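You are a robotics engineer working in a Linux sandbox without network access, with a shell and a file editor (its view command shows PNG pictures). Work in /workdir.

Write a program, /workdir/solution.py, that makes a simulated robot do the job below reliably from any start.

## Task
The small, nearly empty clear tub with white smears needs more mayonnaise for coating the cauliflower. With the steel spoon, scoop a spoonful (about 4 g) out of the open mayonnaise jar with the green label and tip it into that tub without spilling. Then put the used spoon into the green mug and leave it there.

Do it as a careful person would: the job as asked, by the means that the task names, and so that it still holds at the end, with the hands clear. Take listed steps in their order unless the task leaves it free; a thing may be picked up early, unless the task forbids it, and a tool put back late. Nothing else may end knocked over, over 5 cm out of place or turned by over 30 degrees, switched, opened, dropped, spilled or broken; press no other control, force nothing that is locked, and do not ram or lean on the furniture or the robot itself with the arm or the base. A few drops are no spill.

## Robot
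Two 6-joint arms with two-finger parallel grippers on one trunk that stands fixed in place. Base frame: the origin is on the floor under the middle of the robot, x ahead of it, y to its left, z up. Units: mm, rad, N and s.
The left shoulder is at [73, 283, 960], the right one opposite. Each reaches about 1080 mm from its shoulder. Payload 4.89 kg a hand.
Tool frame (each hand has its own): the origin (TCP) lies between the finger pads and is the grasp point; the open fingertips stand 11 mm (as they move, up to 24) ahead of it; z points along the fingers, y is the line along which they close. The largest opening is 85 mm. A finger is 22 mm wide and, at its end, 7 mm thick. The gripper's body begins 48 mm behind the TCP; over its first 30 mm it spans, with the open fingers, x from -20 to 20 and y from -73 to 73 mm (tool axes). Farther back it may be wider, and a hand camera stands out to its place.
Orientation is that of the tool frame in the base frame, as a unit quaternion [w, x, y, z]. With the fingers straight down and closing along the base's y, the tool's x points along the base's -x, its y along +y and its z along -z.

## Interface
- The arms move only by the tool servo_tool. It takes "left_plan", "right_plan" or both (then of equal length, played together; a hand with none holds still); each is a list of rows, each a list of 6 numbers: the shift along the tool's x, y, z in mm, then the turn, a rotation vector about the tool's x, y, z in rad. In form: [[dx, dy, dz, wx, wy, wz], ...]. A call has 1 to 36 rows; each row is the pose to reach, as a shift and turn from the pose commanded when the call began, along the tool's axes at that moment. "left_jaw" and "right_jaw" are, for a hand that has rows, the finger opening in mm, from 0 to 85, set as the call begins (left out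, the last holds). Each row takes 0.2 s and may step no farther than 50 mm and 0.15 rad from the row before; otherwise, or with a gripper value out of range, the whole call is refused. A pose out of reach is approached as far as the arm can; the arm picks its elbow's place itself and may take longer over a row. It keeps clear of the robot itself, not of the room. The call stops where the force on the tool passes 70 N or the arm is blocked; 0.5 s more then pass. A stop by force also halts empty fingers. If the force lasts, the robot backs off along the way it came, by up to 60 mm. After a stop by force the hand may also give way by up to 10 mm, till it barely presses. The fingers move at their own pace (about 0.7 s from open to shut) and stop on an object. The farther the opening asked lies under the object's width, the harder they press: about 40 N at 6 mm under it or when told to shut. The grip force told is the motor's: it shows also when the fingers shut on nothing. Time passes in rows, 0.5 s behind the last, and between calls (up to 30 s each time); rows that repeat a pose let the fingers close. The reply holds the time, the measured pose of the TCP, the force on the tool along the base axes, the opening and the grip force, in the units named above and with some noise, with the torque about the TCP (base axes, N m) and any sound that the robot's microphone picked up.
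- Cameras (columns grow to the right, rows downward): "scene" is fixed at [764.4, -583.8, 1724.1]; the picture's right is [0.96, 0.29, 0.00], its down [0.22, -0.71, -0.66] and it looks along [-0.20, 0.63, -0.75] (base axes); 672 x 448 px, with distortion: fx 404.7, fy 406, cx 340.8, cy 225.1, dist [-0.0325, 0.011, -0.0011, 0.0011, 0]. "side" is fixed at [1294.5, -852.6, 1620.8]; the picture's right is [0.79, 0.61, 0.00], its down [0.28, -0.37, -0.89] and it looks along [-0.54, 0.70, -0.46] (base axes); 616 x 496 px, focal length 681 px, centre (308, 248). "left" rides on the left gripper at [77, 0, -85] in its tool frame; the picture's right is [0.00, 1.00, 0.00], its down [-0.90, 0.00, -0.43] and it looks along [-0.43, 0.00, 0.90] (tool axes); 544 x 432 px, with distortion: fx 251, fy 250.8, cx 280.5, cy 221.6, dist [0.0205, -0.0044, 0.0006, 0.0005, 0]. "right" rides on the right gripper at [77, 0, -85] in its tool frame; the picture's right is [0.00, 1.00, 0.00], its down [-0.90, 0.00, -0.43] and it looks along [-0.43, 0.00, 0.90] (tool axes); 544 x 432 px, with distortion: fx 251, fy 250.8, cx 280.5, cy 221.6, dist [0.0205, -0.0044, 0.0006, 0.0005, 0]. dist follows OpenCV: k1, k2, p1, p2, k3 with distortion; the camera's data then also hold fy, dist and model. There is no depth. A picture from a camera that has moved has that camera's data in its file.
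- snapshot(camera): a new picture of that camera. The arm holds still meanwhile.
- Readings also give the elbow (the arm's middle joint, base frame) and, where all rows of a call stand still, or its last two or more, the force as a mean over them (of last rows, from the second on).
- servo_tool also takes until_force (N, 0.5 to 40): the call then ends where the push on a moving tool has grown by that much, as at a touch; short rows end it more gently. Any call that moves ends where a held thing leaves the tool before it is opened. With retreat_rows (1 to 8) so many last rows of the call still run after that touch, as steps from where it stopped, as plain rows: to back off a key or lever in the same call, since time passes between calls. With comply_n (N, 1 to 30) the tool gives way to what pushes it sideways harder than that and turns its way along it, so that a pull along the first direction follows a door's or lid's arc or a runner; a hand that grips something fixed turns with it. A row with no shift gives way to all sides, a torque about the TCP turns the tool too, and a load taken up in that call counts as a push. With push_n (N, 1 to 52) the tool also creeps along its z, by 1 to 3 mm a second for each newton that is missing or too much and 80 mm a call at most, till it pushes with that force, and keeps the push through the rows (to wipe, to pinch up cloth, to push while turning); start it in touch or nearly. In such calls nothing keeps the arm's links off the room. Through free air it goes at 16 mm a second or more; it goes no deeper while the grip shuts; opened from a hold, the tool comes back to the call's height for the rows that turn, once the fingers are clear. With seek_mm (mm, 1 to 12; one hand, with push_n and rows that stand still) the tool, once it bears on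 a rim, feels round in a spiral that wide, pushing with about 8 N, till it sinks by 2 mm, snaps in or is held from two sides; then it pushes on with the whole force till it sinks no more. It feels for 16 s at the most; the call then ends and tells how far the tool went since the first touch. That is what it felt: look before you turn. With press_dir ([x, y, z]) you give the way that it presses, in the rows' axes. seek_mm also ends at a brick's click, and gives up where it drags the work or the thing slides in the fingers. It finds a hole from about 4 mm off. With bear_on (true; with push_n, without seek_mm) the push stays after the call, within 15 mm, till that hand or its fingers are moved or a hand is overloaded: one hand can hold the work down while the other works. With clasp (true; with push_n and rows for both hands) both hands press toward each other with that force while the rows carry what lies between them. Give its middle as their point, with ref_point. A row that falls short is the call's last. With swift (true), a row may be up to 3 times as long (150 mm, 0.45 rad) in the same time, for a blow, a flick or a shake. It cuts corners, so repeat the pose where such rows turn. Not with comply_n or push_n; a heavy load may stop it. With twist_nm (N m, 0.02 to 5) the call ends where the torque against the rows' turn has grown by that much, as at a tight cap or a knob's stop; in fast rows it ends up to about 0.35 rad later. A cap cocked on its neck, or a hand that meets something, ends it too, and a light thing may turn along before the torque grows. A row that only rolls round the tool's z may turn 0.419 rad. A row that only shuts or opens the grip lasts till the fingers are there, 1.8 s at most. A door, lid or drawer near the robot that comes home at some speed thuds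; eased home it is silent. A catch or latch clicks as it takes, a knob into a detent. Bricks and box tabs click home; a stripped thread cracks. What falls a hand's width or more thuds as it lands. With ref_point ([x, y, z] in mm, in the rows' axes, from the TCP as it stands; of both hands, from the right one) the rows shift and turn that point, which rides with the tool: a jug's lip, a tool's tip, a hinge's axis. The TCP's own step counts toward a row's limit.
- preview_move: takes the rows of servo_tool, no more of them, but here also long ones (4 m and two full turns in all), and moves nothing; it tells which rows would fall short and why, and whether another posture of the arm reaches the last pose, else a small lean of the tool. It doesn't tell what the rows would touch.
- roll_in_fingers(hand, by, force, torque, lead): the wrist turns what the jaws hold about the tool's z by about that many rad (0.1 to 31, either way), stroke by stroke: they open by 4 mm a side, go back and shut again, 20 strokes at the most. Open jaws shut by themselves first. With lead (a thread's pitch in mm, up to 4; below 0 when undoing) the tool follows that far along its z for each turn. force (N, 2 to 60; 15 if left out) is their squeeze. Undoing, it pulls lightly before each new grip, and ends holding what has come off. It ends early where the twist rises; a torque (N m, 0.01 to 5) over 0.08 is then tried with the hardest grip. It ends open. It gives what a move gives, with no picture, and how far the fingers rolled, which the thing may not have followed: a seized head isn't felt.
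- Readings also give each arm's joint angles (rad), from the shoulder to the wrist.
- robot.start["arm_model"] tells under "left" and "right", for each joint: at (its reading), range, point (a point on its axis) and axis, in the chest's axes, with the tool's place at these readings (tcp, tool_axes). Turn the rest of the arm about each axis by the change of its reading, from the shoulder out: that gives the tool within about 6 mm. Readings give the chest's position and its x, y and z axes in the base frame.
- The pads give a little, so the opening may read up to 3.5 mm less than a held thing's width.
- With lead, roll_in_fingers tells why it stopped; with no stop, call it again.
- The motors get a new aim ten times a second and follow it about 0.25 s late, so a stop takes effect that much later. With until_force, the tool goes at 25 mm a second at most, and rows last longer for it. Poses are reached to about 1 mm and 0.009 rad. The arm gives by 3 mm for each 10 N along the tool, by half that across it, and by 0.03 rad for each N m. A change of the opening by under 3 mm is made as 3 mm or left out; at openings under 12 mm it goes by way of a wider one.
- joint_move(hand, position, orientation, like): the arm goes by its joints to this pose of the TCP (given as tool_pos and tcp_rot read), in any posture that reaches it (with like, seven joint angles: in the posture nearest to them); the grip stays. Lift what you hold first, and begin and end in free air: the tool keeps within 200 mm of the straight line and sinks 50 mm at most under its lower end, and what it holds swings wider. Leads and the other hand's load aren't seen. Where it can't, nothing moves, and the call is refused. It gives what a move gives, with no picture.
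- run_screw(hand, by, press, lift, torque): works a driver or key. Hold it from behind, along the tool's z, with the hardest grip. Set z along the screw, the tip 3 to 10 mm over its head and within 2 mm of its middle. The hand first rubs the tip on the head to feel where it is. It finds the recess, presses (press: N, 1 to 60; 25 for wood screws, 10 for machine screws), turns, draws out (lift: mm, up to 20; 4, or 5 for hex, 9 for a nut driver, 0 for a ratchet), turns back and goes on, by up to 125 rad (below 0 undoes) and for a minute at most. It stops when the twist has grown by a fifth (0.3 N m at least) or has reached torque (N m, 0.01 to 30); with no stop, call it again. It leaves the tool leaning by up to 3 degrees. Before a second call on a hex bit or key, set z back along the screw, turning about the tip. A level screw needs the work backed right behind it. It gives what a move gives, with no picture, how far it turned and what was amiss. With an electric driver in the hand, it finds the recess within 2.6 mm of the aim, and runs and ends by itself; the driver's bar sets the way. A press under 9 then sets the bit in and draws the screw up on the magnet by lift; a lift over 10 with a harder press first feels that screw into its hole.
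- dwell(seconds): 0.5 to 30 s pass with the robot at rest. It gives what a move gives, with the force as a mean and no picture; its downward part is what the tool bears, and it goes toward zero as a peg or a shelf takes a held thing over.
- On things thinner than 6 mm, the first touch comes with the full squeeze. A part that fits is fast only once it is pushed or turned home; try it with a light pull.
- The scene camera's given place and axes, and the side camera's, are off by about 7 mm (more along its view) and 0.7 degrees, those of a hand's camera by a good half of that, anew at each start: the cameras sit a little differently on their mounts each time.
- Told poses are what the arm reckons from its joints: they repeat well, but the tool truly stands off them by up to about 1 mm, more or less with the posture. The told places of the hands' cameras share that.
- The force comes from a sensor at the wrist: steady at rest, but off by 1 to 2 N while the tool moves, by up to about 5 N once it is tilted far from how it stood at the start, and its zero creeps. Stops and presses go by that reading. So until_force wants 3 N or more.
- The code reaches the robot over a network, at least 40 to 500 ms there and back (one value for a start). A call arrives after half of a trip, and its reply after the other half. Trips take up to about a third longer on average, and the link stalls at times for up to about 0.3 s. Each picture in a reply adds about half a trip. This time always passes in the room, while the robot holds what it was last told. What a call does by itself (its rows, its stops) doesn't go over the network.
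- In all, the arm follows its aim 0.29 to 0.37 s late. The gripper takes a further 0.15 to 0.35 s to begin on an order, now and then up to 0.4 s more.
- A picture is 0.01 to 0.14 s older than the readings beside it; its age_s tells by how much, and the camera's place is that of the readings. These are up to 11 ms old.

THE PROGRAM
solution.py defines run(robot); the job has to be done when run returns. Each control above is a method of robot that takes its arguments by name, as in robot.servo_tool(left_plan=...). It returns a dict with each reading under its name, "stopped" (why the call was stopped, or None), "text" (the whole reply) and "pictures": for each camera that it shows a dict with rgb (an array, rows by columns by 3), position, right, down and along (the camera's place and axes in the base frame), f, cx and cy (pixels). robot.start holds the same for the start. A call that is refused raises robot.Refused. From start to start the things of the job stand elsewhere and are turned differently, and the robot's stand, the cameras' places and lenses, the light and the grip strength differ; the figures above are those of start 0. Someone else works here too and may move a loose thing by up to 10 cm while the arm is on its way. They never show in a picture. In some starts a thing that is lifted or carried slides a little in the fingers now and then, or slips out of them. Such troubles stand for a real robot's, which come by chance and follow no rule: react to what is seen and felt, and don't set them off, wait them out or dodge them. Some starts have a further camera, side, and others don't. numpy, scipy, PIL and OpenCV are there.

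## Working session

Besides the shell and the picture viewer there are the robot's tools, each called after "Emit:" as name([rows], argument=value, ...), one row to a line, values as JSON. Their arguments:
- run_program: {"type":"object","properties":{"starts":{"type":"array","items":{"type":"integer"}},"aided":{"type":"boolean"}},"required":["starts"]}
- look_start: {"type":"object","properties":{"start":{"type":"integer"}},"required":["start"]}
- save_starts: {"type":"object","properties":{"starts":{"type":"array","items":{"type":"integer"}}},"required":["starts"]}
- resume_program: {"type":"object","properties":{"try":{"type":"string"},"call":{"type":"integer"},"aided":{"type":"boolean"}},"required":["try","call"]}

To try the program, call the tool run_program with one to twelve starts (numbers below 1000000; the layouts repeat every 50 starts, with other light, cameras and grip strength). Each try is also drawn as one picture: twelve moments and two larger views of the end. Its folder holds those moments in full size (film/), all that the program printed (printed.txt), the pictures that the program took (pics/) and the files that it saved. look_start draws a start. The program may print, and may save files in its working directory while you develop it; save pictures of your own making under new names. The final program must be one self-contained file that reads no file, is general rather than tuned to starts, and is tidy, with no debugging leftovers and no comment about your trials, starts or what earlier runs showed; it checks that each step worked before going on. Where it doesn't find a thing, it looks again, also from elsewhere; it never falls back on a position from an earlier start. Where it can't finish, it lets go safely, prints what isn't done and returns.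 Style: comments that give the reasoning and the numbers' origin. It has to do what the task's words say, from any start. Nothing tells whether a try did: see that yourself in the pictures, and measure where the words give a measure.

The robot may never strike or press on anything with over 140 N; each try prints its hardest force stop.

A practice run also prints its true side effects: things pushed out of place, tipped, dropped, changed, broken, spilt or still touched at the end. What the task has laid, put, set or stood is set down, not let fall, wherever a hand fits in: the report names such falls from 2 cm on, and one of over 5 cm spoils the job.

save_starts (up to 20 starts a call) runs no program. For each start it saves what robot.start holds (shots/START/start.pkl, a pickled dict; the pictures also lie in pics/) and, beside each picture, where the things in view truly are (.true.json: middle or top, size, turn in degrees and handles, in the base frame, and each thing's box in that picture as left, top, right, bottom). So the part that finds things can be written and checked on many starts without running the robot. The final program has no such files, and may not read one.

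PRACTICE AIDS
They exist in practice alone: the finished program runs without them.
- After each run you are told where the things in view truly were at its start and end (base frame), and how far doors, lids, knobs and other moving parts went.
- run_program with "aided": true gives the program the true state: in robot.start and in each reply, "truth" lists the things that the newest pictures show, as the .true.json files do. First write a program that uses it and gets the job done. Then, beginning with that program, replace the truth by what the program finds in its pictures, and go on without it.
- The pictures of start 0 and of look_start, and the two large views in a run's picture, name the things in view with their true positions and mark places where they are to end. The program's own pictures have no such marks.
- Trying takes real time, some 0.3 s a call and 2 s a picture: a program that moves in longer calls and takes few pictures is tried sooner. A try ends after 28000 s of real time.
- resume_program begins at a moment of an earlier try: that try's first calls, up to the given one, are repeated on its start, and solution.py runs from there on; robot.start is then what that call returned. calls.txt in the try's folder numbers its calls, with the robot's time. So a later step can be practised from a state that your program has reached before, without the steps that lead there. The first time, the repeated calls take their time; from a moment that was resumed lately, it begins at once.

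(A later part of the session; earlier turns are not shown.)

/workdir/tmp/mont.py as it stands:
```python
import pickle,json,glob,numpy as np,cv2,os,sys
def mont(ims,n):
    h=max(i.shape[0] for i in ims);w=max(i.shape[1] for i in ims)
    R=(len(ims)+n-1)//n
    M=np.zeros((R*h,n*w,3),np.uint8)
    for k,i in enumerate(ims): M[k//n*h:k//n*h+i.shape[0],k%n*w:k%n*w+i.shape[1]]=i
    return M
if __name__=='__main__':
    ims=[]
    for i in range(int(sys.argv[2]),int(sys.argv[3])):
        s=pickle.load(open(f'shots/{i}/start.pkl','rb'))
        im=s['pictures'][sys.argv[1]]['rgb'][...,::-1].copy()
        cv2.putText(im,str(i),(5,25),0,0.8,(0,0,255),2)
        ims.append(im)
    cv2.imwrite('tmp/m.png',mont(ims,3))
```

```bash
cd /workdir && ls && ls runs && cat src/a_motion.py
```

```text
e1.py
e2.py
e3.py
e4.py
e5.py
e6.py
e7.py
lib0.py
mk.py
mock.py
pics
runs
shots
solution.py
src
start0
tmp
003_start0
004_start18
005_start18
006_start10
007_start10
008_start10
009_start10
010_start6
011_start0
011_start10
import itertools

import cv2
import numpy as np
from scipy import ndimage, optimize
from scipy.spatial.transform import Rotation

rad = np.radians
X, Y, UP = np.eye(3)

# Sizes of the things, in mm.
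COUNTER = 900.0                      # height of the worktop
JAR_RIM, JAR_MOUTH = 1026.0, 33.0    # height and middle radius of the glass lip
MAYO_TOP, MAYO_RADIUS = 998.0, 32.0  # the mayonnaise as it shows through the mouth
TUB_RIM, TUB_FLOOR = 940.0, 903.0
MUG_RIM, MUG_RADIUS, MUG_FLOOR = 995.0, 37.5, 907.0
# Radius and top of an upright cylinder round each thing; the mug's includes its handle.
KEEP_OUT = {"jar": (42.0, JAR_RIM), "tub": (84.0, TUB_RIM), "mug": (78.0, MUG_RIM)}


class Trouble(Exception):
    """A step cannot be carried out."""


class SpoonLost(Trouble):
    """The spoon has left the fingers."""


# --------------------------------------------------------------------------- poses

def unit(v):
    return v / np.linalg.norm(v, axis=-1, keepdims=True)


def level(heading):
    """The horizontal unit vector with this heading."""
    return np.array([np.cos(heading), np.sin(heading), 0.0])


def pose(position=(0, 0, 0), yaw=0.0, pitch=0.0, roll=0.0):
    """A 4 x 4 pose; a positive pitch takes its x axis down."""
    T = np.eye(4)
    T[:3, :3] = Rotation.from_euler("ZYX", [yaw, pitch, roll]).as_matrix()
    T[:3, 3] = position
    return T


def axes_pose(position, x, z):
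    T = np.eye(4)
    T[:3] = np.column_stack([x, np.cross(z, x), z, position])
    return T


def inv(T):
    return np.linalg.inv(T)


def apply(T, points):
    return np.asarray(points, float) @ T[:3, :3].T + T[:3, 3]


def shifted(T, shift):
    """The pose moved along the base axes."""
    return pose(shift) @ T


def between(A, B, t, pivot=(0, 0, 0)):
    """The pose part way from A to B, with the pivot (tool axes) on a straight line."""
    turn = Rotation.from_matrix(A[:3, :3].T @ B[:3, :3]).as_rotvec()
    T = np.eye(4)
    T[:3, :3] = A[:3, :3] @ Rotation.from_rotvec(t * turn).as_matrix()
    T[:3, 3] = (1 - t) * apply(A, pivot) + t * apply(B, pivot) - T[:3, :3] @ pivot
    return T


def row_to(A, B):
    """B as a row of servo_tool for a call that begins at A."""
    D = inv(A) @ B
    return np.r_[D[:3, 3], Rotation.from_matrix(D[:3, :3]).as_rotvec()]


def hand_down(position, heading, lean=0.0):
    """Fingers down, the camera's side toward the heading; a lean swings the fingers that way."""
    return pose(position, heading, -lean, np.pi)


CAMERA_AT = np.array([77.0, 0.0, -85.0])
CAMERA_ALONG = np.array([-0.4316, 0.0, 0.9021])
CAMERA_TILT = rad(25.6)


def looking_at(target, distance, heading, slant):
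    """The hand pose whose camera sees the target along a heading, slanted from straight down."""
    T = hand_down((0, 0, 0), heading + np.pi, CAMERA_TILT - slant)
    return shifted(T, target - apply(T, CAMERA_AT + distance * CAMERA_ALONG))


# --------------------------------------------------------------------------- arms

# Link lengths and joint ranges as robot.start["arm_model"] gives them.
UPPER_ARM, FOREARM, WRIST_ASIDE, WRIST_LINK, WRIST_TO_TCP = 425.0, 392.0, 134.0, 100.0, 242.0
ROLL_LIMIT = 3.03
# The gripper as balls (x, y, z, radius) in tool axes, with the fingers about 30 mm apart.
HAND_BALLS = np.array(
    [[0, s * y, z, r] for s in (-1, 1) for y, z, r in
     ((20, 12, 12), (22, -6, 12), (32, -26, 18), (42, -48, 20), (50, -70, 21))]
    + [[0, 0, -z, 40] for z in (85, 120, 160, 200, 242, 275)]
    + [[82, 0, -100, 24], [55, 0, -115, 18], [-42, 0, -104, 28]], float)


class Arm:
    """One arm in its elbow-up posture, the one that servo_tool keeps."""

    def __init__(self, robot, side):
        self.robot, self.side = robot, side
        self.mirror = 1 if side == "right" else -1
        self.base = np.add(robot.start["chest position"], robot.start["arm_model"][side]["point"][0])
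        self.holding = False
        self.read(robot.start)

    def read(self, reply):
        w, x, y, z = reply[self.side + "_tcp_rot"]
        self.pose = pose(reply[self.side + "_tool_pos"])
        self.pose[:3, :3] = Rotation.from_quat([x, y, z, w]).as_matrix()
        self.opening = reply[self.side + "_opening"]
        self.force = np.array(reply[self.side + "_ft_force"])

    def heading_to(self, point):
        return np.arctan2(point[1] - self.base[1], point[0] - self.base[0])

    def wrist(self, T):
        """The wrist's centre, the axis of shoulder and elbow, and the way of the wrist's link."""
        centre = T[:3, 3] - WRIST_TO_TCP * T[:3, 2]
        aside = self.mirror * WRIST_ASIDE / max(np.hypot(*(centre - self.base)[:2]), WRIST_ASIDE)
        across = level(self.heading_to(centre) - np.arcsin(aside) + np.pi / 2)
        return centre, across, unit(np.cross(T[:3, 2], across))

    def roll(self, T):
        """The last joint's angle at this pose, about the tool's z."""
        link = self.wrist(T)[2]
        return np.arctan2(link @ T[:3, 1], -link @ T[:3, 0])

    def balls(self, T, strict=True):
        """The arm at this pose as balls (x, y, z, radius); if strict, None where it is out of reach."""
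        centre, across, link = self.wrist(T)
        aside = self.mirror * WRIST_ASIDE * across
        corner = centre - WRIST_LINK * link
        span = corner - aside - self.base
        length = np.linalg.norm(span)
        # Stay off the stretched elbow, the wrist's singular pose and the last joint's ends.
        if strict and not (230 < length < UPPER_ARM + FOREARM - 8 and abs(T[:3, 2] @ across) < 0.95
                           and abs(self.roll(T)) < ROLL_LIMIT):
            return None
        along = (length ** 2 + UPPER_ARM ** 2 - FOREARM ** 2) / (2 * length)
        elbow = (self.base + along * span / length
                 + np.sqrt(max(0, UPPER_ARM ** 2 - along ** 2)) * np.cross(span / length, across))
        links = ((self.base + aside, elbow + aside, 9, 58), (elbow + aside, elbow, 4, 64),
                 (elbow, corner - aside, 10, 45), (corner - 1.15 * aside, corner, 5, 45),
                 (corner - 25 * link, centre, 4, 43))
        return np.vstack([np.c_[np.linspace(a, b, n), np.full(n, r)] for a, b, n, r in links]
                         + [np.c_[apply(T, HAND_BALLS[:, :3]), HAND_BALLS[:, 3]]])

    def line(self, start, goal, pivot=(0, 0, 0)):
        """A function of 0..1 along the straight way between two poses.

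        Where the shortest turn would run the last joint into its end, the hand rolls the
        long way round.
        """
        rolls = [self.roll(between(start, goal, t, pivot)) for t in np.linspace(0, 1, 13)]
        if np.abs(rolls).max() < ROLL_LIMIT and np.abs(np.diff(rolls)).max() < np.pi:
            return lambda t: between(start, goal, t, pivot)
        first, last = start @ pose(yaw=-rolls[0]), goal @ pose(yaw=-rolls[-1])

        def unwinding(t):
            T = between(first, last, t)
            return T @ pose(yaw=(1 - t) * rolls[0] + t * rolls[-1] - self.roll(T))
        return unwinding

    def move(self, *goals, step=40.0, pivot=(0, 0, 0), **options):
        """Go through the poses, step mm a row at most. Gives why the move was stopped, or None."""
        poses, start = [], self.pose
        for goal in goals:
            way = self.line(start, goal, pivot)
            marks = [way(t) for t in np.linspace(0, 1, 9)]
            parts = np.array([row_to(a, b) for a, b in zip(marks, marks[1:])])
            # A turn of 1 rad counts like 330 mm, as in the limits of a row.
            size = 8 * max(np.linalg.norm(parts[:, :3], axis=1).max(),
                           min(330, 5.5 * step + 110) * np.linalg.norm(parts[:, 3:], axis=1).max())
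            count = max(1, int(np.ceil(size / step)))
            poses += [way(k / count) for k in range(1, count + 1)]
            start = goal
        for k in range(0, len(poses), 36):
            stopped = self.play([row_to(self.pose, T).tolist() for T in poses[k:k + 36]], **options)
            if stopped:
                return stopped
        return None

    def play(self, rows, jaw=None, **options):
        options[self.side + "_plan"] = rows
        if jaw is not None:
            options[self.side + "_jaw"] = float(jaw)
        reply = self.robot.servo_tool(**options)
        self.read(reply)
        # The handle is 2 mm thick at the least; empty fingers read 0.
        if self.holding and (self.opening < 0.6 or "left the tool" in (reply["stopped"] or "")):
            self.holding = False
            raise SpoonLost("the spoon slipped out of the %s hand" % self.side)
        return reply["stopped"]

    def go(self, *goals, **options):
        """A move through free air: any stop is a fault."""
        stopped = self.move(*goals, **options)
        if stopped:
            raise Trouble(stopped)

    def set_jaw(self, opening):
        self.play([[0.0] * 6] * 5, jaw=opening)
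```

```bash
cd /workdir && cat src/b_spoon.py src/c_truth.py src/d_task.py
```

```text
# --------------------------------------------------------------------------- the spoon

# The spoon's own axes: the origin is on the worktop under its middle as it lies bowl up,
# x runs to the tip. Along x: the height of its edge and half its width.
SPOON_X = [-94.5, -93, -90, -80, -70, -60, -50, -40, -30, -20, -10, 0, 10, 20, 27, 32, 35,
           40, 45, 50, 55, 60, 65, 70, 75, 80, 85, 90, 93, 94.5]
SPOON_Z = [2, 1.9, 1.6, 1, 1.3, 2.3, 3.6, 5.5, 7.6, 9.8, 12, 13.8, 15.5, 16.6, 16.5, 15, 14.3,
           13.7, 13.2, 13, 13, 13, 13, 13, 13, 13, 13, 13, 13, 13]
SPOON_HALF = [0, 3, 5, 6, 5.9, 5.7, 5.3, 5, 4.6, 4.1, 3.6, 3.1, 2.8, 3, 3.3, 4.5, 8.5,
              12.8, 16, 18, 19.2, 19.5, 19.2, 18.3, 16.6, 14.2, 11, 7, 3.5, 0]
BOWL = np.array([63.0, 0.0, 13.0])   # the middle of the bowl's rim
TIP = np.array([94.5, 0.0, 13.0])
BOWL_HALF_LENGTH, BOWL_DEPTH = 31.5, 13.0


def spoon_point(x, across):
    """Points of the spoon's surface; across runs from -1 to 1 over its width."""
    hollow = np.clip(1 - ((x - BOWL[0]) / BOWL_HALF_LENGTH) ** 2, 0, 1) * (1 - across ** 2)
    return np.stack(np.broadcast_arrays(
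        x, across * np.interp(x, SPOON_X, SPOON_HALF),
        np.interp(x, SPOON_X, SPOON_Z) - BOWL_DEPTH * hollow ** 0.75), axis=-1)


SPOON_BODY = spoon_point(np.linspace(-94.5, 94.5, 96)[:, None], np.linspace(-1, 1, 7)).reshape(-1, 3)
SPOON_BALLS = np.array([[x, 0, 8, 10] for x in range(-85, 40, 20)] + [[50, 0, 12, 19], [76, 0, 12, 19]], float)


def spoon_with(point, place, heading, pitch, roll=0.0):
    """The spoon's pose that has one of its points at a place."""
    return pose(place, heading, pitch, roll) @ pose(-point)


def centring_offset(pitch, height):
    """How far ahead of the jar's axis the bowl must be for the spoon to stay farthest from the glass."""
    body = apply(spoon_with(BOWL, (0, 0, min(height, -5)), 0, pitch), SPOON_BODY)
    body = body[body[:, 2] < 3]
    offsets = np.arange(-15, 20, 0.25)
    return offsets[np.hypot(body[:, 0] + offsets[:, None], body[:, 1]).max(axis=1).argmin()]

import pickle
NAMES={'jar':'vegan mayonnaise jar','tub':'mayonnaise tub','mug':'mug','spoon':'spoon'}
class Eyes:
    def __init__(s,robot):
        s.robot=robot;s.T={};s.n=0;s.note(robot.start)
        s.job=None
    def note(s,r):
        for t in r.get('truth',[]): s.T[t['name']]=t
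    def look(s,side,tag):
        r=s.robot.snapshot(camera=side);s.note(r);s.n+=1
        if not getattr(s.robot,'mock',0):
            import gc
            job=[o for o in gc.get_objects() if isinstance(o,Job)][0]
            pickle.dump(dict(pic=r['pictures'][side],side=side,tag=tag,truth={t['name']:t for t in r.get('truth',[])},known=dict(s.T),left=job.left.pose,right=job.right.pose,grip=job.grip,hold=(job.left.holding,job.right.holding)),open('v%02d_%s_%s.pkl'%(s.n,tag,side),'wb'))
            t=s.T['spoon'];print(s.n,tag,t['centre'],t['yaw'],t['tilt'],t['handles'],end=' ')
            for a in (job.left,job.right):
                if a.holding:
                    S=job.spoon_pose(a);print('err',np.round(inv(S)[:3,:3]@(t['centre']-apply(S,(0,0,9))),1),np.round(np.degrees(np.arccos(S[2,2]))-t['tilt'],1),np.round(np.degrees(np.arctan2(S[1,0],S[0,0]))-t['yaw'],1),a.opening,end='')
            print()
    def place(s,n):
        t=s.T[NAMES[n]];c=np.array(t['centre'],float);c[2]=900
        if n=='mug': c-=18.5*level(rad(t['yaw']))
        return c
    def layout(s):
        P={n:s.place(n) for n in ('jar','tub','mug')}
        return P,np.mean([p[0] for p in P.values()])-120
    def lying(s):
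        t=s.T['spoon'];return pose(np.r_[t['centre'][:2],900],rad(t['yaw']))
    def find_spoon(s,job,arm):
        for k in (-1,1):
            c=s.lying()[:3,3]
            job.travel(arm,job.viewpoint(arm,c,240,[job.other(arm).pose],slant=rad(15),heading=k*rad(45)));s.look(arm.side,'close')
        return s.lying()
    def spoon_near(s,job,arm,spoon):
        s.look(arm.side,'pick24');return s.lying()
    def spoon_shown(s,job):
        s.look('left','shown');s.look('right','shown');return job.spoon_pose(job.left)
    def update(s,job,n):
        if n=='jar': s.look('left',n)
        s.look('right',n);job.places[n]=s.place(n)


# --------------------------------------------------------------------------- the job

PICK_X = -5.0       # the handle is 13 mm off the worktop here, and the spoon nearly balances
HOLD_X = -78.0      # the second hand's pads cover the flat end of the handle
PICK_JAW, TAKE_JAW = 28.0, 40.0
FINGERTIP = 24.0    # how far the nearly shut fingers stand ahead of the TCP


def gap(a, b):
    """The least distance between two sets of balls."""
    return (np.linalg.norm(a[:, None, :3] - b[None, :, :3], axis=2) - a[:, None, 3] - b[None, :, 3]).min()


def hold_pose(side):
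    """The spoon in the hand that works it: in line with the fingers, the pads on its faces.

    The pads then carry the load by shape, not by friction. side says where the camera is.
    """
    tool = axes_pose((0, 0, 0), side * Y, X)
    return inv(pose((HOLD_X, 0, 0.9), pitch=rad(-2.5)) @ tool)


class Job:
    def __init__(self, robot):
        self.robot = robot
        self.left, self.right = Arm(robot, "left"), Arm(robot, "right")
        self.eyes = Eyes(robot)
        self.places = {}     # where the jar, the tub and the mug stand, on the worktop
        self.edge = 480.0    # x of the worktop's front edge, on the safe side till it is seen
        self.grip = None     # the spoon's pose in the hand that holds it

    # ----------------------------------------------------------------- keeping clear

    def other(self, arm):
        return self.left if arm is self.right else self.right

    def room_gap(self, balls, counter=True):
        """How far these balls stay from the worktop and the things on it."""
        gaps = [np.inf]
        if counter:
            beyond = np.c_[self.edge - balls[:, 0], balls[:, 2] - COUNTER]
            gaps.append((np.linalg.norm(np.maximum(beyond, 0), axis=1) - balls[:, 3]).min())
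        for name, place in self.places.items():
            radius, top = KEEP_OUT[name]
            beyond = np.c_[np.hypot(*(balls[:, :2] - place[:2]).T) - radius, balls[:, 2] - top]
            gaps.append((np.linalg.norm(np.maximum(beyond, 0), axis=1) - balls[:, 3]).min())
        return min(gaps)

    def clearance(self, arm, poses, others=(), counter=True):
        """The least gap of an arm at these poses from the room and from the other arm's poses."""
        rest = [self.other(arm).balls(T, strict=False) for T in others]
        least = np.inf
        for T in poses:
            balls = arm.balls(T)
            if balls is None:
                return -np.inf
            least = min([least, self.room_gap(balls, counter)] + [gap(balls, b) for b in rest])
        return least

    def rest_pose(self, arm):
        return hand_down((520, -430 * arm.mirror, 1250), np.pi)

    def travel(self, arm, goal, step=40.0, **options):
        """Go to a pose by the plainest way that clears everything."""
        start, other = arm.pose, self.other(arm)

        def margin(stops):
            least = np.inf
            for a, b in zip([start] + stops, stops):
                way = arm.line(a, b)
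                for T in map(way, np.linspace(0.1, 1, 10)):
                    balls = arm.balls(T)
                    if balls is None:
                        return -np.inf
                    if arm.holding:
                        balls = np.vstack([balls, np.c_[apply(T @ self.grip, SPOON_BALLS[:, :3]), SPOON_BALLS[:, 3]]])
                    least = min(least, self.room_gap(balls), gap(balls, other.balls(other.pose, strict=False)))
            return least

        def raised(T, height):
            return shifted(T, max(0, height - T[2, 3]) * UP)
        ways = [[goal]]
        for height in (1070, 1120, 1200):
            ways += [[raised(start, height), goal], [raised(goal, height), goal],
                     [raised(start, height), raised(goal, height), goal]]
        ways += [[self.rest_pose(arm), goal], [raised(start, 1150), self.rest_pose(arm), raised(goal, 1150), goal]]
        best, best_margin = None, 0.0
        for stops in ways:
            found = margin(stops)
            if found > best_margin + 2:
                best, best_margin = stops, found
            if found > 15:
                break
        if best is None:
            raise Trouble("no clear way for the %s arm" % arm.side)
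        arm.go(*best, step=step, **options)

    def viewpoint(self, arm, target, distance, others, slant=rad(30), heading=None):
        """A clear pose from which the arm's camera sees the target, as near to the wish as can be."""
        wish = arm.heading_to(target) if heading is None else heading
        choices = sorted(itertools.product(rad([0, -20, 20, -40, 40, -60, 60, -90, 90]),
                                           rad([0, 10, -10, 20, 30]), (0, 40, 90)),
                         key=lambda c: abs(c[0]) + 2.5 * abs(c[1]) + c[2] / 60)
        for turn, more_slant, farther in choices:
            T = looking_at(target, distance + farther, wish + turn, slant + more_slant)
            if self.clearance(arm, [T], others) > 25:
                return T
        return None

    def spoon_pose(self, arm):
        return arm.pose @ self.grip

    def hand_for(self, spoon):
        return spoon @ inv(self.grip)

    # ----------------------------------------------------------------- finding things

    def survey(self):
        """Both hands look along their halves of the worktop, turned a little each time."""
        for arm in (self.right, self.left):
            for k, y in enumerate((110, 260, 410, 560) if arm is self.left else (-10, -150, -290, -430)):
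                if k == 0 and arm is self.right:
                    self.travel(self.left, self.rest_pose(self.left))
                self.travel(arm, hand_down((660, y, 1185), np.pi + rad(25) * (-1) ** k * arm.mirror), jaw=85)
                self.eyes.look(arm.side, "survey")
        self.places, self.edge = self.eyes.layout()

    # ----------------------------------------------------------------- picking up

    def pick_pose(self, arm, spoon):
        """Fingers astride the handle with their tips on the worktop, and the hand clear of the rest."""
        place = apply(spoon, spoon_point(PICK_X, 0.0)) * (1, 1, 0) + COUNTER * UP
        heading = np.arctan2(spoon[1, 0], spoon[0, 0])
        choices = sorted(itertools.product((0, np.pi), rad([0, -15, 15, -30, 30]), rad([0, -8, 8, -16, 16])),
                         key=lambda c: 0.1 * c[0] + abs(c[1]) + 3 * abs(c[2]))
        best, best_gap = None, 0.0
        for turn, lean, sway in choices:
            T = pose(yaw=heading, roll=sway) @ hand_down((0, 0, 0), turn, lean)
            corners = apply(T, [[x, y, FINGERTIP] for x in (-11, 11) for y in (-21, 21)])
            T = shifted(T, place - apply(T, (0, 0, FINGERTIP - 8)) * (1, 1, 0) - corners[:, 2].min() * UP)
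            found = self.clearance(arm, [shifted(T, h * UP) for h in (0, 40, 80, 130)], counter=False)
            if found > best_gap + 3:
                best, best_gap = T, found
            if found > 15:
                break
        if best is None:
            raise Trouble("the %s hand cannot get at the spoon" % arm.side)
        return best

    def pick_up(self, arm):
        spoon = self.eyes.find_spoon(self, arm)
        for _ in range(6):
            low = self.pick_pose(arm, spoon)
            self.travel(arm, shifted(low, 130 * UP), jaw=PICK_JAW)
            self.eyes.look(arm.side, "pick130")
            arm.go(shifted(low, 75 * UP))
            self.eyes.look(arm.side, "pick75")
            arm.go(shifted(low, 24 * UP), step=25)
            seen = self.eyes.spoon_near(self, arm, spoon)
            moved = np.linalg.norm(seen[:3, 3] - spoon[:3, 3])
            spoon = seen
            if moved < 3:
                break
            arm.go(shifted(low, 130 * UP))
        arm.go(shifted(low, 8 * UP), step=10)
        arm.move(shifted(low, -4 * UP), step=3, until_force=4)
        arm.go(shifted(arm.pose, 3.5 * UP))
        arm.set_jaw(0)
        print("pick opening", arm.opening, arm.pose[2, 3] - low[2, 3])
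        if not 3 < arm.opening < 13:
            raise Trouble("no spoon between the fingers")
        self.grip = inv(arm.pose) @ spoon
        self.grip[1, 3] = 0
        arm.holding = True
        arm.go(shifted(arm.pose, 25 * UP), step=10)
        self.eyes.look(arm.side, "lifted")

    # ----------------------------------------------------------------- handing over

    def meeting(self):
        """Where the left hand shows the spoon: over free worktop, handle toward the right hand."""
        left, right = self.left, self.right
        here = self.spoon_pose(left)[:3, 3]
        choices = []
        for x, y, z, turn, pitch in itertools.product((130, 90, 50), range(450, -200, -50), (1030, 1070, 1120, 1170),
                                                      rad([10, 30, -10]), rad([30, 20, 40])):
            place = np.array([self.edge + x, y, z])
            free = min(np.hypot(*(place - p)[:2]) - KEEP_OUT[name][0] for name, p in self.places.items())
            cost = (z - 1030) + (130 - x) + 1.5 * max(0, 130 - free) + 0.1 * abs(y - here[1]) + 40 * abs(turn - rad(10)) + 60 * abs(pitch - rad(30))
            choices.append((cost, place, right.heading_to(place) + turn, pitch))
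        for _, place, heading, pitch in sorted(choices, key=lambda c: c[0]):
            spoon = pose(place, heading, pitch)
            giver, taker = self.hand_for(spoon), spoon @ inv(hold_pose(-1))
            takes = [taker, taker @ pose((0, 0, -60)), self.side_view(spoon)]
            gives = [giver, giver @ pose((0, 0, -70))]
            if (self.clearance(right, takes) > 25 and self.clearance(left, gives) > 25
                    and self.clearance(right, takes, [giver]) > 2
                    and self.room_gap(np.c_[apply(spoon, SPOON_BALLS[:, :3]), SPOON_BALLS[:, 3]]) > 25):
                return spoon
        raise Trouble("no place where both hands reach the spoon")

    @staticmethod
    def side_view(spoon):
        """The right hand's pose whose camera sees the spoon's profile."""
        swung = spoon @ pose((-10, 0, 8), yaw=rad(35)) @ axes_pose((0, 0, 0), -Y, X)
        return swung @ pose(-CAMERA_AT - 215 * CAMERA_ALONG)

    def hand_over(self):
        left, right = self.left, self.right
        spoon = self.meeting()
        print("meeting", spoon[:3, 3], np.degrees(Rotation.from_matrix(spoon[:3, :3]).as_euler("ZYX")))
        self.travel(left, self.hand_for(spoon), step=25)
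        self.travel(right, self.side_view(spoon), jaw=TAKE_JAW)
        spoon = self.eyes.spoon_shown(self)
        taker = spoon @ inv(hold_pose(-1))
        right.go(taker @ pose((0, 0, -60)))
        self.eyes.look("right", "pretake")
        right.go(taker, step=15)
        right.set_jaw(0)
        print("take opening", right.opening, right.force, left.force)
        if not 0.6 < right.opening < 6:
            raise Trouble("the right hand missed the handle")
        left.holding = False
        left.set_jaw(PICK_JAW)
        self.grip, right.holding = hold_pose(-1), True
        left.go(left.pose @ pose((0, 0, -70)), step=20)
        self.eyes.look("left", "given")

    # ----------------------------------------------------------------- scooping

    def working_heading(self, place, poses_for):
        """The spoon's heading at which the right arm best clears everything through these poses."""
        best, best_gap = None, 0.0
        for turn in rad([0, -15, 15, -30, 30, -45, 45]):
            heading = self.right.heading_to(place) + turn
            found = self.clearance(self.right, [self.hand_for(S) for S in poses_for(heading)])
            if found > best_gap + 3:
                best, best_gap = heading, found
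            if found > 25:
                break
        if best is None:
            raise Trouble("out of the right arm's reach")
        return best

    def in_jar(self, heading, pitch, height):
        place = self.places["jar"] + (JAR_RIM - COUNTER + height) * UP
        return spoon_with(BOWL, place + centring_offset(rad(pitch), height) * level(heading), heading, rad(pitch))

    def scoop(self):
        left, right = self.left, self.right
        stroke = [(15, 45), (58, 40), (58, -46), (48, -36), (40, -27), (33, -18), (28, -8), (24, 2), (15, 14), (12, 30)]
        heading = self.working_heading(self.places["jar"], lambda h: [self.in_jar(h, *s) for s in stroke])
        hands = [self.hand_for(self.in_jar(heading, *s)) for s in stroke]
        self.travel(left, self.rest_pose(left), jaw=85)
        self.travel(right, hands[0], step=25)
        target = self.places["jar"] + (JAR_RIM - COUNTER + 30) * UP
        view = self.viewpoint(left, target, 190, hands, heading=left.heading_to(target) - rad(40))
        self.travel(left, view)
        for k in range(3):
            before = self.places["jar"]
            self.eyes.update(self, "jar")
            hands = [self.hand_for(self.in_jar(heading, *s)) for s in stroke]
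            pivot = apply(self.grip, BOWL)
            right.go(hands[1], pivot=pivot, step=25)
            self.eyes.update(self, "jar")
            if np.linalg.norm(self.places["jar"] - before) < 3:
                break
        print("HOVER")
        right.go(hands[2], step=8)
        right.go(*hands[3:], step=6, pivot=pivot)
        self.robot.dwell(seconds=1.5)
        self.eyes.look("left", "loaded")
        self.eyes.look("right", "loaded")

    def over_tub(self, heading, pitch, height):
        return spoon_with(TIP, self.places["tub"] + height * UP + 5 * level(heading), heading, rad(pitch))

    def tip_out(self):
        left, right = self.left, self.right
        path = [(12, 160), (15, 95), (45, 45), (80, 28)]
        heading = self.working_heading(self.places["tub"], lambda h: [self.over_tub(h, *s) for s in path[:1] + path[2:]])
        self.travel(left, self.rest_pose(left))
        pivot = apply(self.grip, TIP)
        right.go(self.hand_for(self.over_tub(heading, *path[0])), step=15, pivot=pivot)
        self.eyes.update(self, "tub")
        right.go(self.hand_for(self.over_tub(heading, 35, 60)), step=15, pivot=pivot)
        self.eyes.update(self, "tub")
        right.go(*[self.hand_for(self.over_tub(heading, *s)) for s in path[2:]], step=10, pivot=pivot)
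        self.robot.dwell(seconds=2)
        self.eyes.look("right", "tipped")
        show = self.hand_for(self.over_tub(heading, 20, 130))
        right.go(self.hand_for(self.over_tub(heading, 45, 60)), show, step=20, pivot=pivot)
        target = apply(self.spoon_pose(right), BOWL)
        self.travel(left, self.viewpoint(left, target, 190, [show], heading=left.heading_to(target) - rad(20)))
        self.eyes.look("left", "emptied")
        self.eyes.look("right", "emptied")
        self.travel(left, self.rest_pose(left))

    def in_mug(self, heading, pitch, height, ahead):
        return spoon_with(TIP, self.places["mug"] + height * UP + ahead * level(heading), heading, rad(pitch))

    def put_in_mug(self):
        right = self.right
        path = [(72, 120, 5), (72, 60, 10), (70, 20, 18)]
        heading = self.working_heading(self.places["mug"], lambda h: [self.in_mug(h, *s) for s in path])
        self.travel(right, self.hand_for(self.in_mug(heading, 45, 140, 5)), step=25)
        self.eyes.update(self, "mug")
        pivot = apply(self.grip, TIP)
        right.go(self.hand_for(self.in_mug(heading, *path[0])), step=25, pivot=pivot)
        self.eyes.update(self, "mug")
        right.go(*[self.hand_for(self.in_mug(heading, *s)) for s in path], step=15, pivot=pivot)
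        print(right.move(self.hand_for(self.in_mug(heading, 70, -5, 18)), step=3, until_force=3))
        tip = apply(self.spoon_pose(right), TIP)
        print("tip", tip - self.places["mug"])
        right.go(self.hand_for(self.in_mug(heading, 62, tip[2] - COUNTER + 2, 18)), step=6, pivot=pivot)
        self.eyes.look("right", "mugheld")
        right.holding = False
        right.set_jaw(TAKE_JAW)
        self.eyes.look("right", "mugfree")
        right.go(right.pose @ pose((0, 0, -60)), step=15)
        self.eyes.look("right", "mugdone")
        self.travel(right, self.rest_pose(right))


def run(robot):
    job = Job(robot)
    job.survey()
    job.pick_up(job.left)
    job.hand_over()
    job.scoop()
    job.tip_out()
    job.put_in_mug()
```

```bash
cd /workdir && ls runs/011_start10 runs/011_start10/pics runs/011_start0; cat runs/011_start10/printed.txt; cat tmp/mp.py tmp/last.sh tmp/cam.py; cat mock.py; ls pics tmp shots/0 shots/0/pics
```

```text
runs/011_start0:
calls.txt
film
film.png
pics
printed.txt
solution.py

runs/011_start10:
calls.txt
film
film.png
pics
printed.txt
solution.py

runs/011_start10/pics:
000_left.json
000_left.png
000_right.json
000_right.png
000_scene.json
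000_scene.png
000_side.json
000_side.png
003_right.json
003_right.png
006_right.json
006_right.png
008_right.json
008_right.png
011_right.json
011_right.png
013_left.json
013_left.png
016_left.json
016_left.png
018_left.json
018_left.png
021_left.json
021_left.png
023_left.json
023_left.png
026_left.json
026_left.png
028_left.json
028_left.png
030_left.json
030_left.png
033_left.json
033_left.png
036_left.json
036_left.png
038_left.json
038_left.png
041_left.json
041_left.png
048_left.json
048_left.png
054_left.json
054_left.png
055_right.json
055_right.png
057_right.json
057_right.png
063_left.json
063_left.png
069_left.json
069_left.png
070_right.json
070_right.png
072_left.json
072_left.png
073_right.json
073_right.png
079_left.json
079_left.png
080_right.json
080_right.png
084_right.json
084_right.png
086_right.json
086_right.png
091_right.json
091_right.png
095_left.json
095_left.png
096_right.json
096_right.png
099_right.json
099_right.png
102_right.json
102_right.png
106_right.json
106_right.png
109_right.json
109_right.png
111_right.json
111_right.png
pick opening 8.1 3.1000000000000227
meeting [ 667.6011688  400.        1030.       ] [ 6.34690872e+01  3.00000000e+01 -6.36110936e-15]
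take opening 3.6 [0.5 1.8 3.7] [ 0.5 -0.8 -1. ]
HOVER
stopped in row 6 (right hand): the force on the tool changed by as much as was asked; the commanded pose now lies on the row's line, as far along as the tool got
tip [17.18084121  4.99150071  9.46454421]
import sys,glob,cv2
sys.path.insert(0,'/workdir/tmp')
from mont import mont
n=int(sys.argv[1]);sc=float(sys.argv[2])
ims=[]
for f in sys.argv[3:]:
    im=cv2.resize(cv2.imread(f),None,fx=sc,fy=sc,interpolation=cv2.INTER_CUBIC if sc>1 else cv2.INTER_AREA)
    cv2.putText(im,'/'.join(f.split('/')[-3:]).replace('pics/','').replace('.png',''),(5,15),0,0.5,(0,0,255),1)
    ims.append(im)
cv2.imwrite('/workdir/tmp/m.png',mont(ims,n))
cd /workdir; d=$(ls -d runs/* | tail -1); python3 tmp/mp.py $1 $2 $(ls $d/pics/*.png | grep -v /000_ | tail -${3:-12})
import numpy as np,cv2,json
def load(path):
    d=json.load(open(path.replace('.png','.json')))
    d={k:(np.array(v) if isinstance(v,list) else v) for k,v in d.items()}
    d['rgb']=cv2.imread(path)[...,::-1].copy();return d
def proj(c,P):
    P=np.asarray(P,float)-c['position']
    z=P@c['along'];x=P@c['right']/z;y=P@c['down']/z
    if 'dist' in c:
        k1,k2,p1,p2,k3=c['dist'];r=x*x+y*y;g=1+k1*r+k2*r*r+k3*r**3
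        x,y=x*g+2*p1*x*y+p2*(r+2*x*x),y*g+p1*(r+2*y*y)+2*p2*x*y
    return np.stack([c['cx']+c['f']*x,c['cy']+c.get('fy',c['f'])*y],-1)
def ortho(c,x0,x1,y0,y1,z,s):
    X,Y=np.meshgrid(np.arange(x0,x1,s),np.arange(y0,y1,s),indexing='ij')
    uv=proj(c,np.stack([X,Y,0*X+z],-1)).astype(np.float32)
    return cv2.remap(c['rgb'],uv[...,0],uv[...,1],cv2.INTER_CUBIC)
import pickle,json,glob,sys,io,contextlib,traceback,time
exec(''.join(open('src/'+f).read() for f in ['a_motion.py','b_spoon.py','c_truth.py','d_task.py']))
class Mock:
    mock=1
    def __init__(s,i,rng,jit):
        s.start=pickle.load(open(f'shots/{i}/start.pkl','rb'))
        T={}
        for f in glob.glob(f'shots/{i}/pics/*.true.json'):
            for t in json.load(open(f))['things']: T[t['name']]=t
        if jit:
            T['spoon']['yaw']=rng.uniform(-180,180)
            n=rng.choice(list(NAMES.values()))
            for k in range(100):
                a=rng.uniform(0,7);c=np.array(T[n]['centre'])+rng.uniform(50,100)*level(a)
                if all(np.linalg.norm((c-T[m]['centre'])[:2])>(max(T[m]['size'][:2])+max(T[n]['size'][:2]))/2 for m in NAMES.values() if m!=n) and abs(c[0]-np.mean([T[m]['centre'][0] for m in NAMES.values()]))<120:
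                    T[n]['centre']=list(c);break
        s.start['truth']=list(T.values());s.r=dict(s.start)
        s.arms={h:Arm(s,h) for h in ('left','right')};s.rows=0;s.bad=[];s.mingap=1e9
    def snapshot(s,camera): return s.r
    def dwell(s,seconds): return s.r
    def servo_tool(s,**k):
        for h,A in s.arms.items():
            if h+'_plan' in k:
                prev=np.zeros(6);pT=A.pose
                O=s.arms['left' if h=='right' else 'right']
                for row in k[h+'_plan']:
                    row=np.array(row);D=pose(row[:3]);D[:3,:3]=Rotation.from_rotvec(row[3:]).as_matrix();T=A.pose@D
                    st=row_to(pT,T)
                    assert np.linalg.norm(st[:3])<50 and np.linalg.norm(st[3:])<0.15,st
                    if A.balls(T) is None or abs(A.roll(T)-A.roll(pT))>1: s.bad.append((h,T[:3,3].round(),traceback.extract_stack()[2].name))
                    s.mingap=min(s.mingap,gap(A.balls(T,False),O.balls(O.pose,False)))
                    pT=T;s.rows+=1
                s.rows+=3
                A.pose=T;s.r[h+'_tool_pos']=list(T[:3,3]);x,y,z,w=Rotation.from_matrix(T[:3,:3]).as_quat();s.r[h+'_tcp_rot']=[w,x,y,z]
                if h+'_jaw' in k: s.r[h+'_opening']=max(k[h+'_jaw'],7 if h=='left' else 2)
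        return s.r
rng=np.random.default_rng(int(sys.argv[1]))
for i in range(40):
    m=Mock(i,rng,int(sys.argv[1]));o=io.StringIO();t=time.time()
    try:
        with contextlib.redirect_stdout(o): run(m)
        e=''
    except Exception as x: e=repr(x)+str([f.name+':%d'%f.lineno for f in traceback.extract_tb(x.__traceback__)[2:]])
    print(i,'%.0fs cpu %.1f gap %.0f'%(m.rows*.2,time.time()-t,m.mingap),e,m.bad[:1],[l for l in o.getvalue().split('\n') if 'meeting' in l][:1])
pics:

shots/0:
pics
start.pkl

shots/0/pics:
000_left.json
000_left.png
000_left.true.json
000_right.json
000_right.png
000_right.true.json
000_scene.json
000_scene.png
000_scene.true.json
000_side.json
000_side.png
000_side.true.json

tmp:
cam.py
last.sh
ls.py
m.png
mont.py
mp.py
t.py
```

View /workdir/runs/011_start0/film.png

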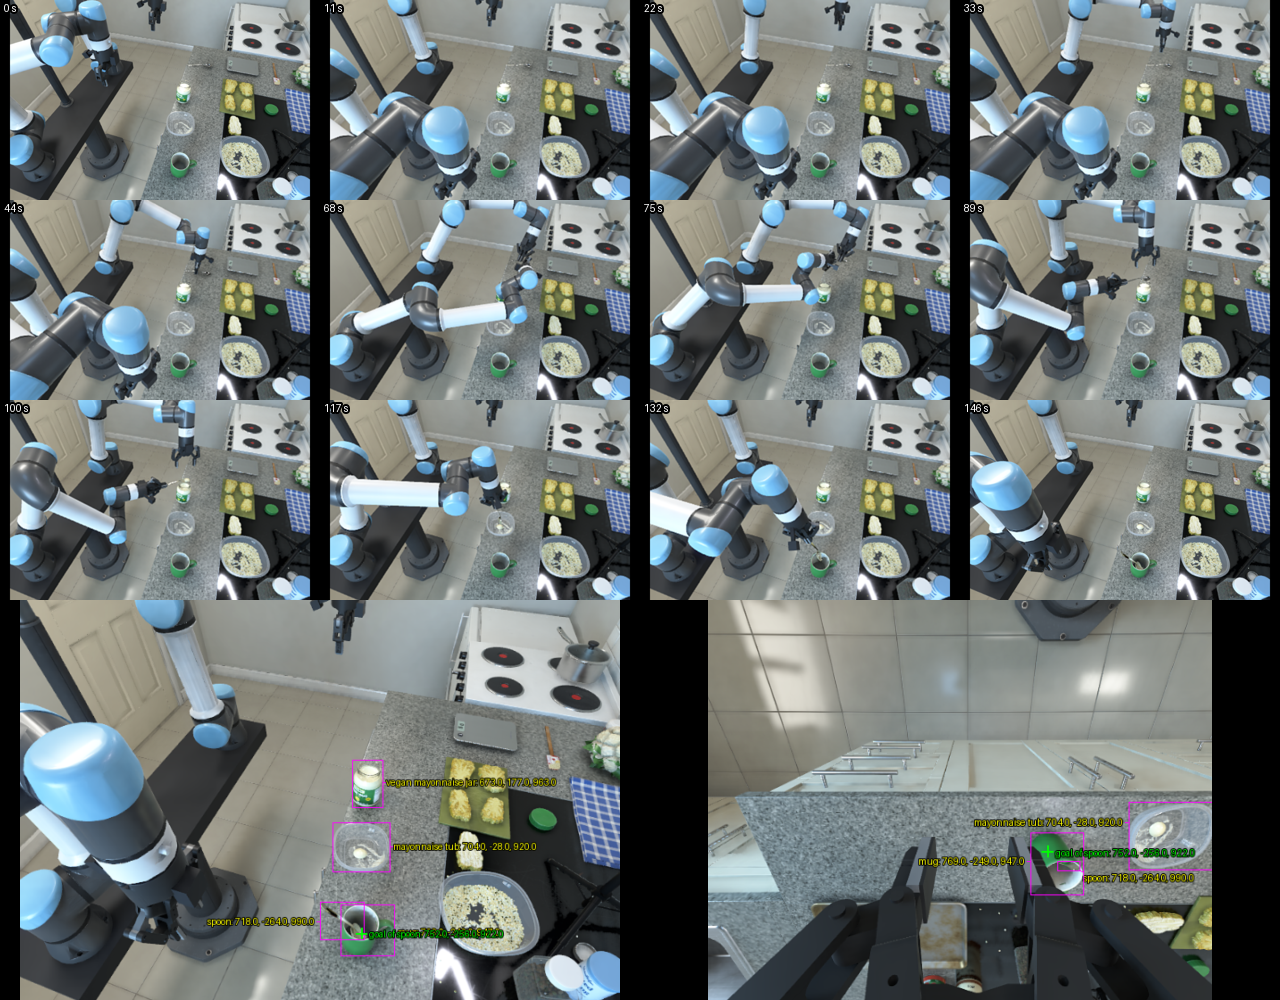

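```bash
cd /workdir && python3 tmp/mp.py 4 0.7 $(ls runs/011_start0/pics/*.png | grep -v /000_ | head -16) && cp tmp/m.png tmp/m1.png && python3 tmp/mp.py 4 0.7 $(ls runs/011_start0/pics/*.png | grep -v /000_ | tail -n +17 | head -20) && cp tmp/m.png tmp/m2.png; ls runs/011_start0/pics/*.png | wc -l
```

```text
41
```

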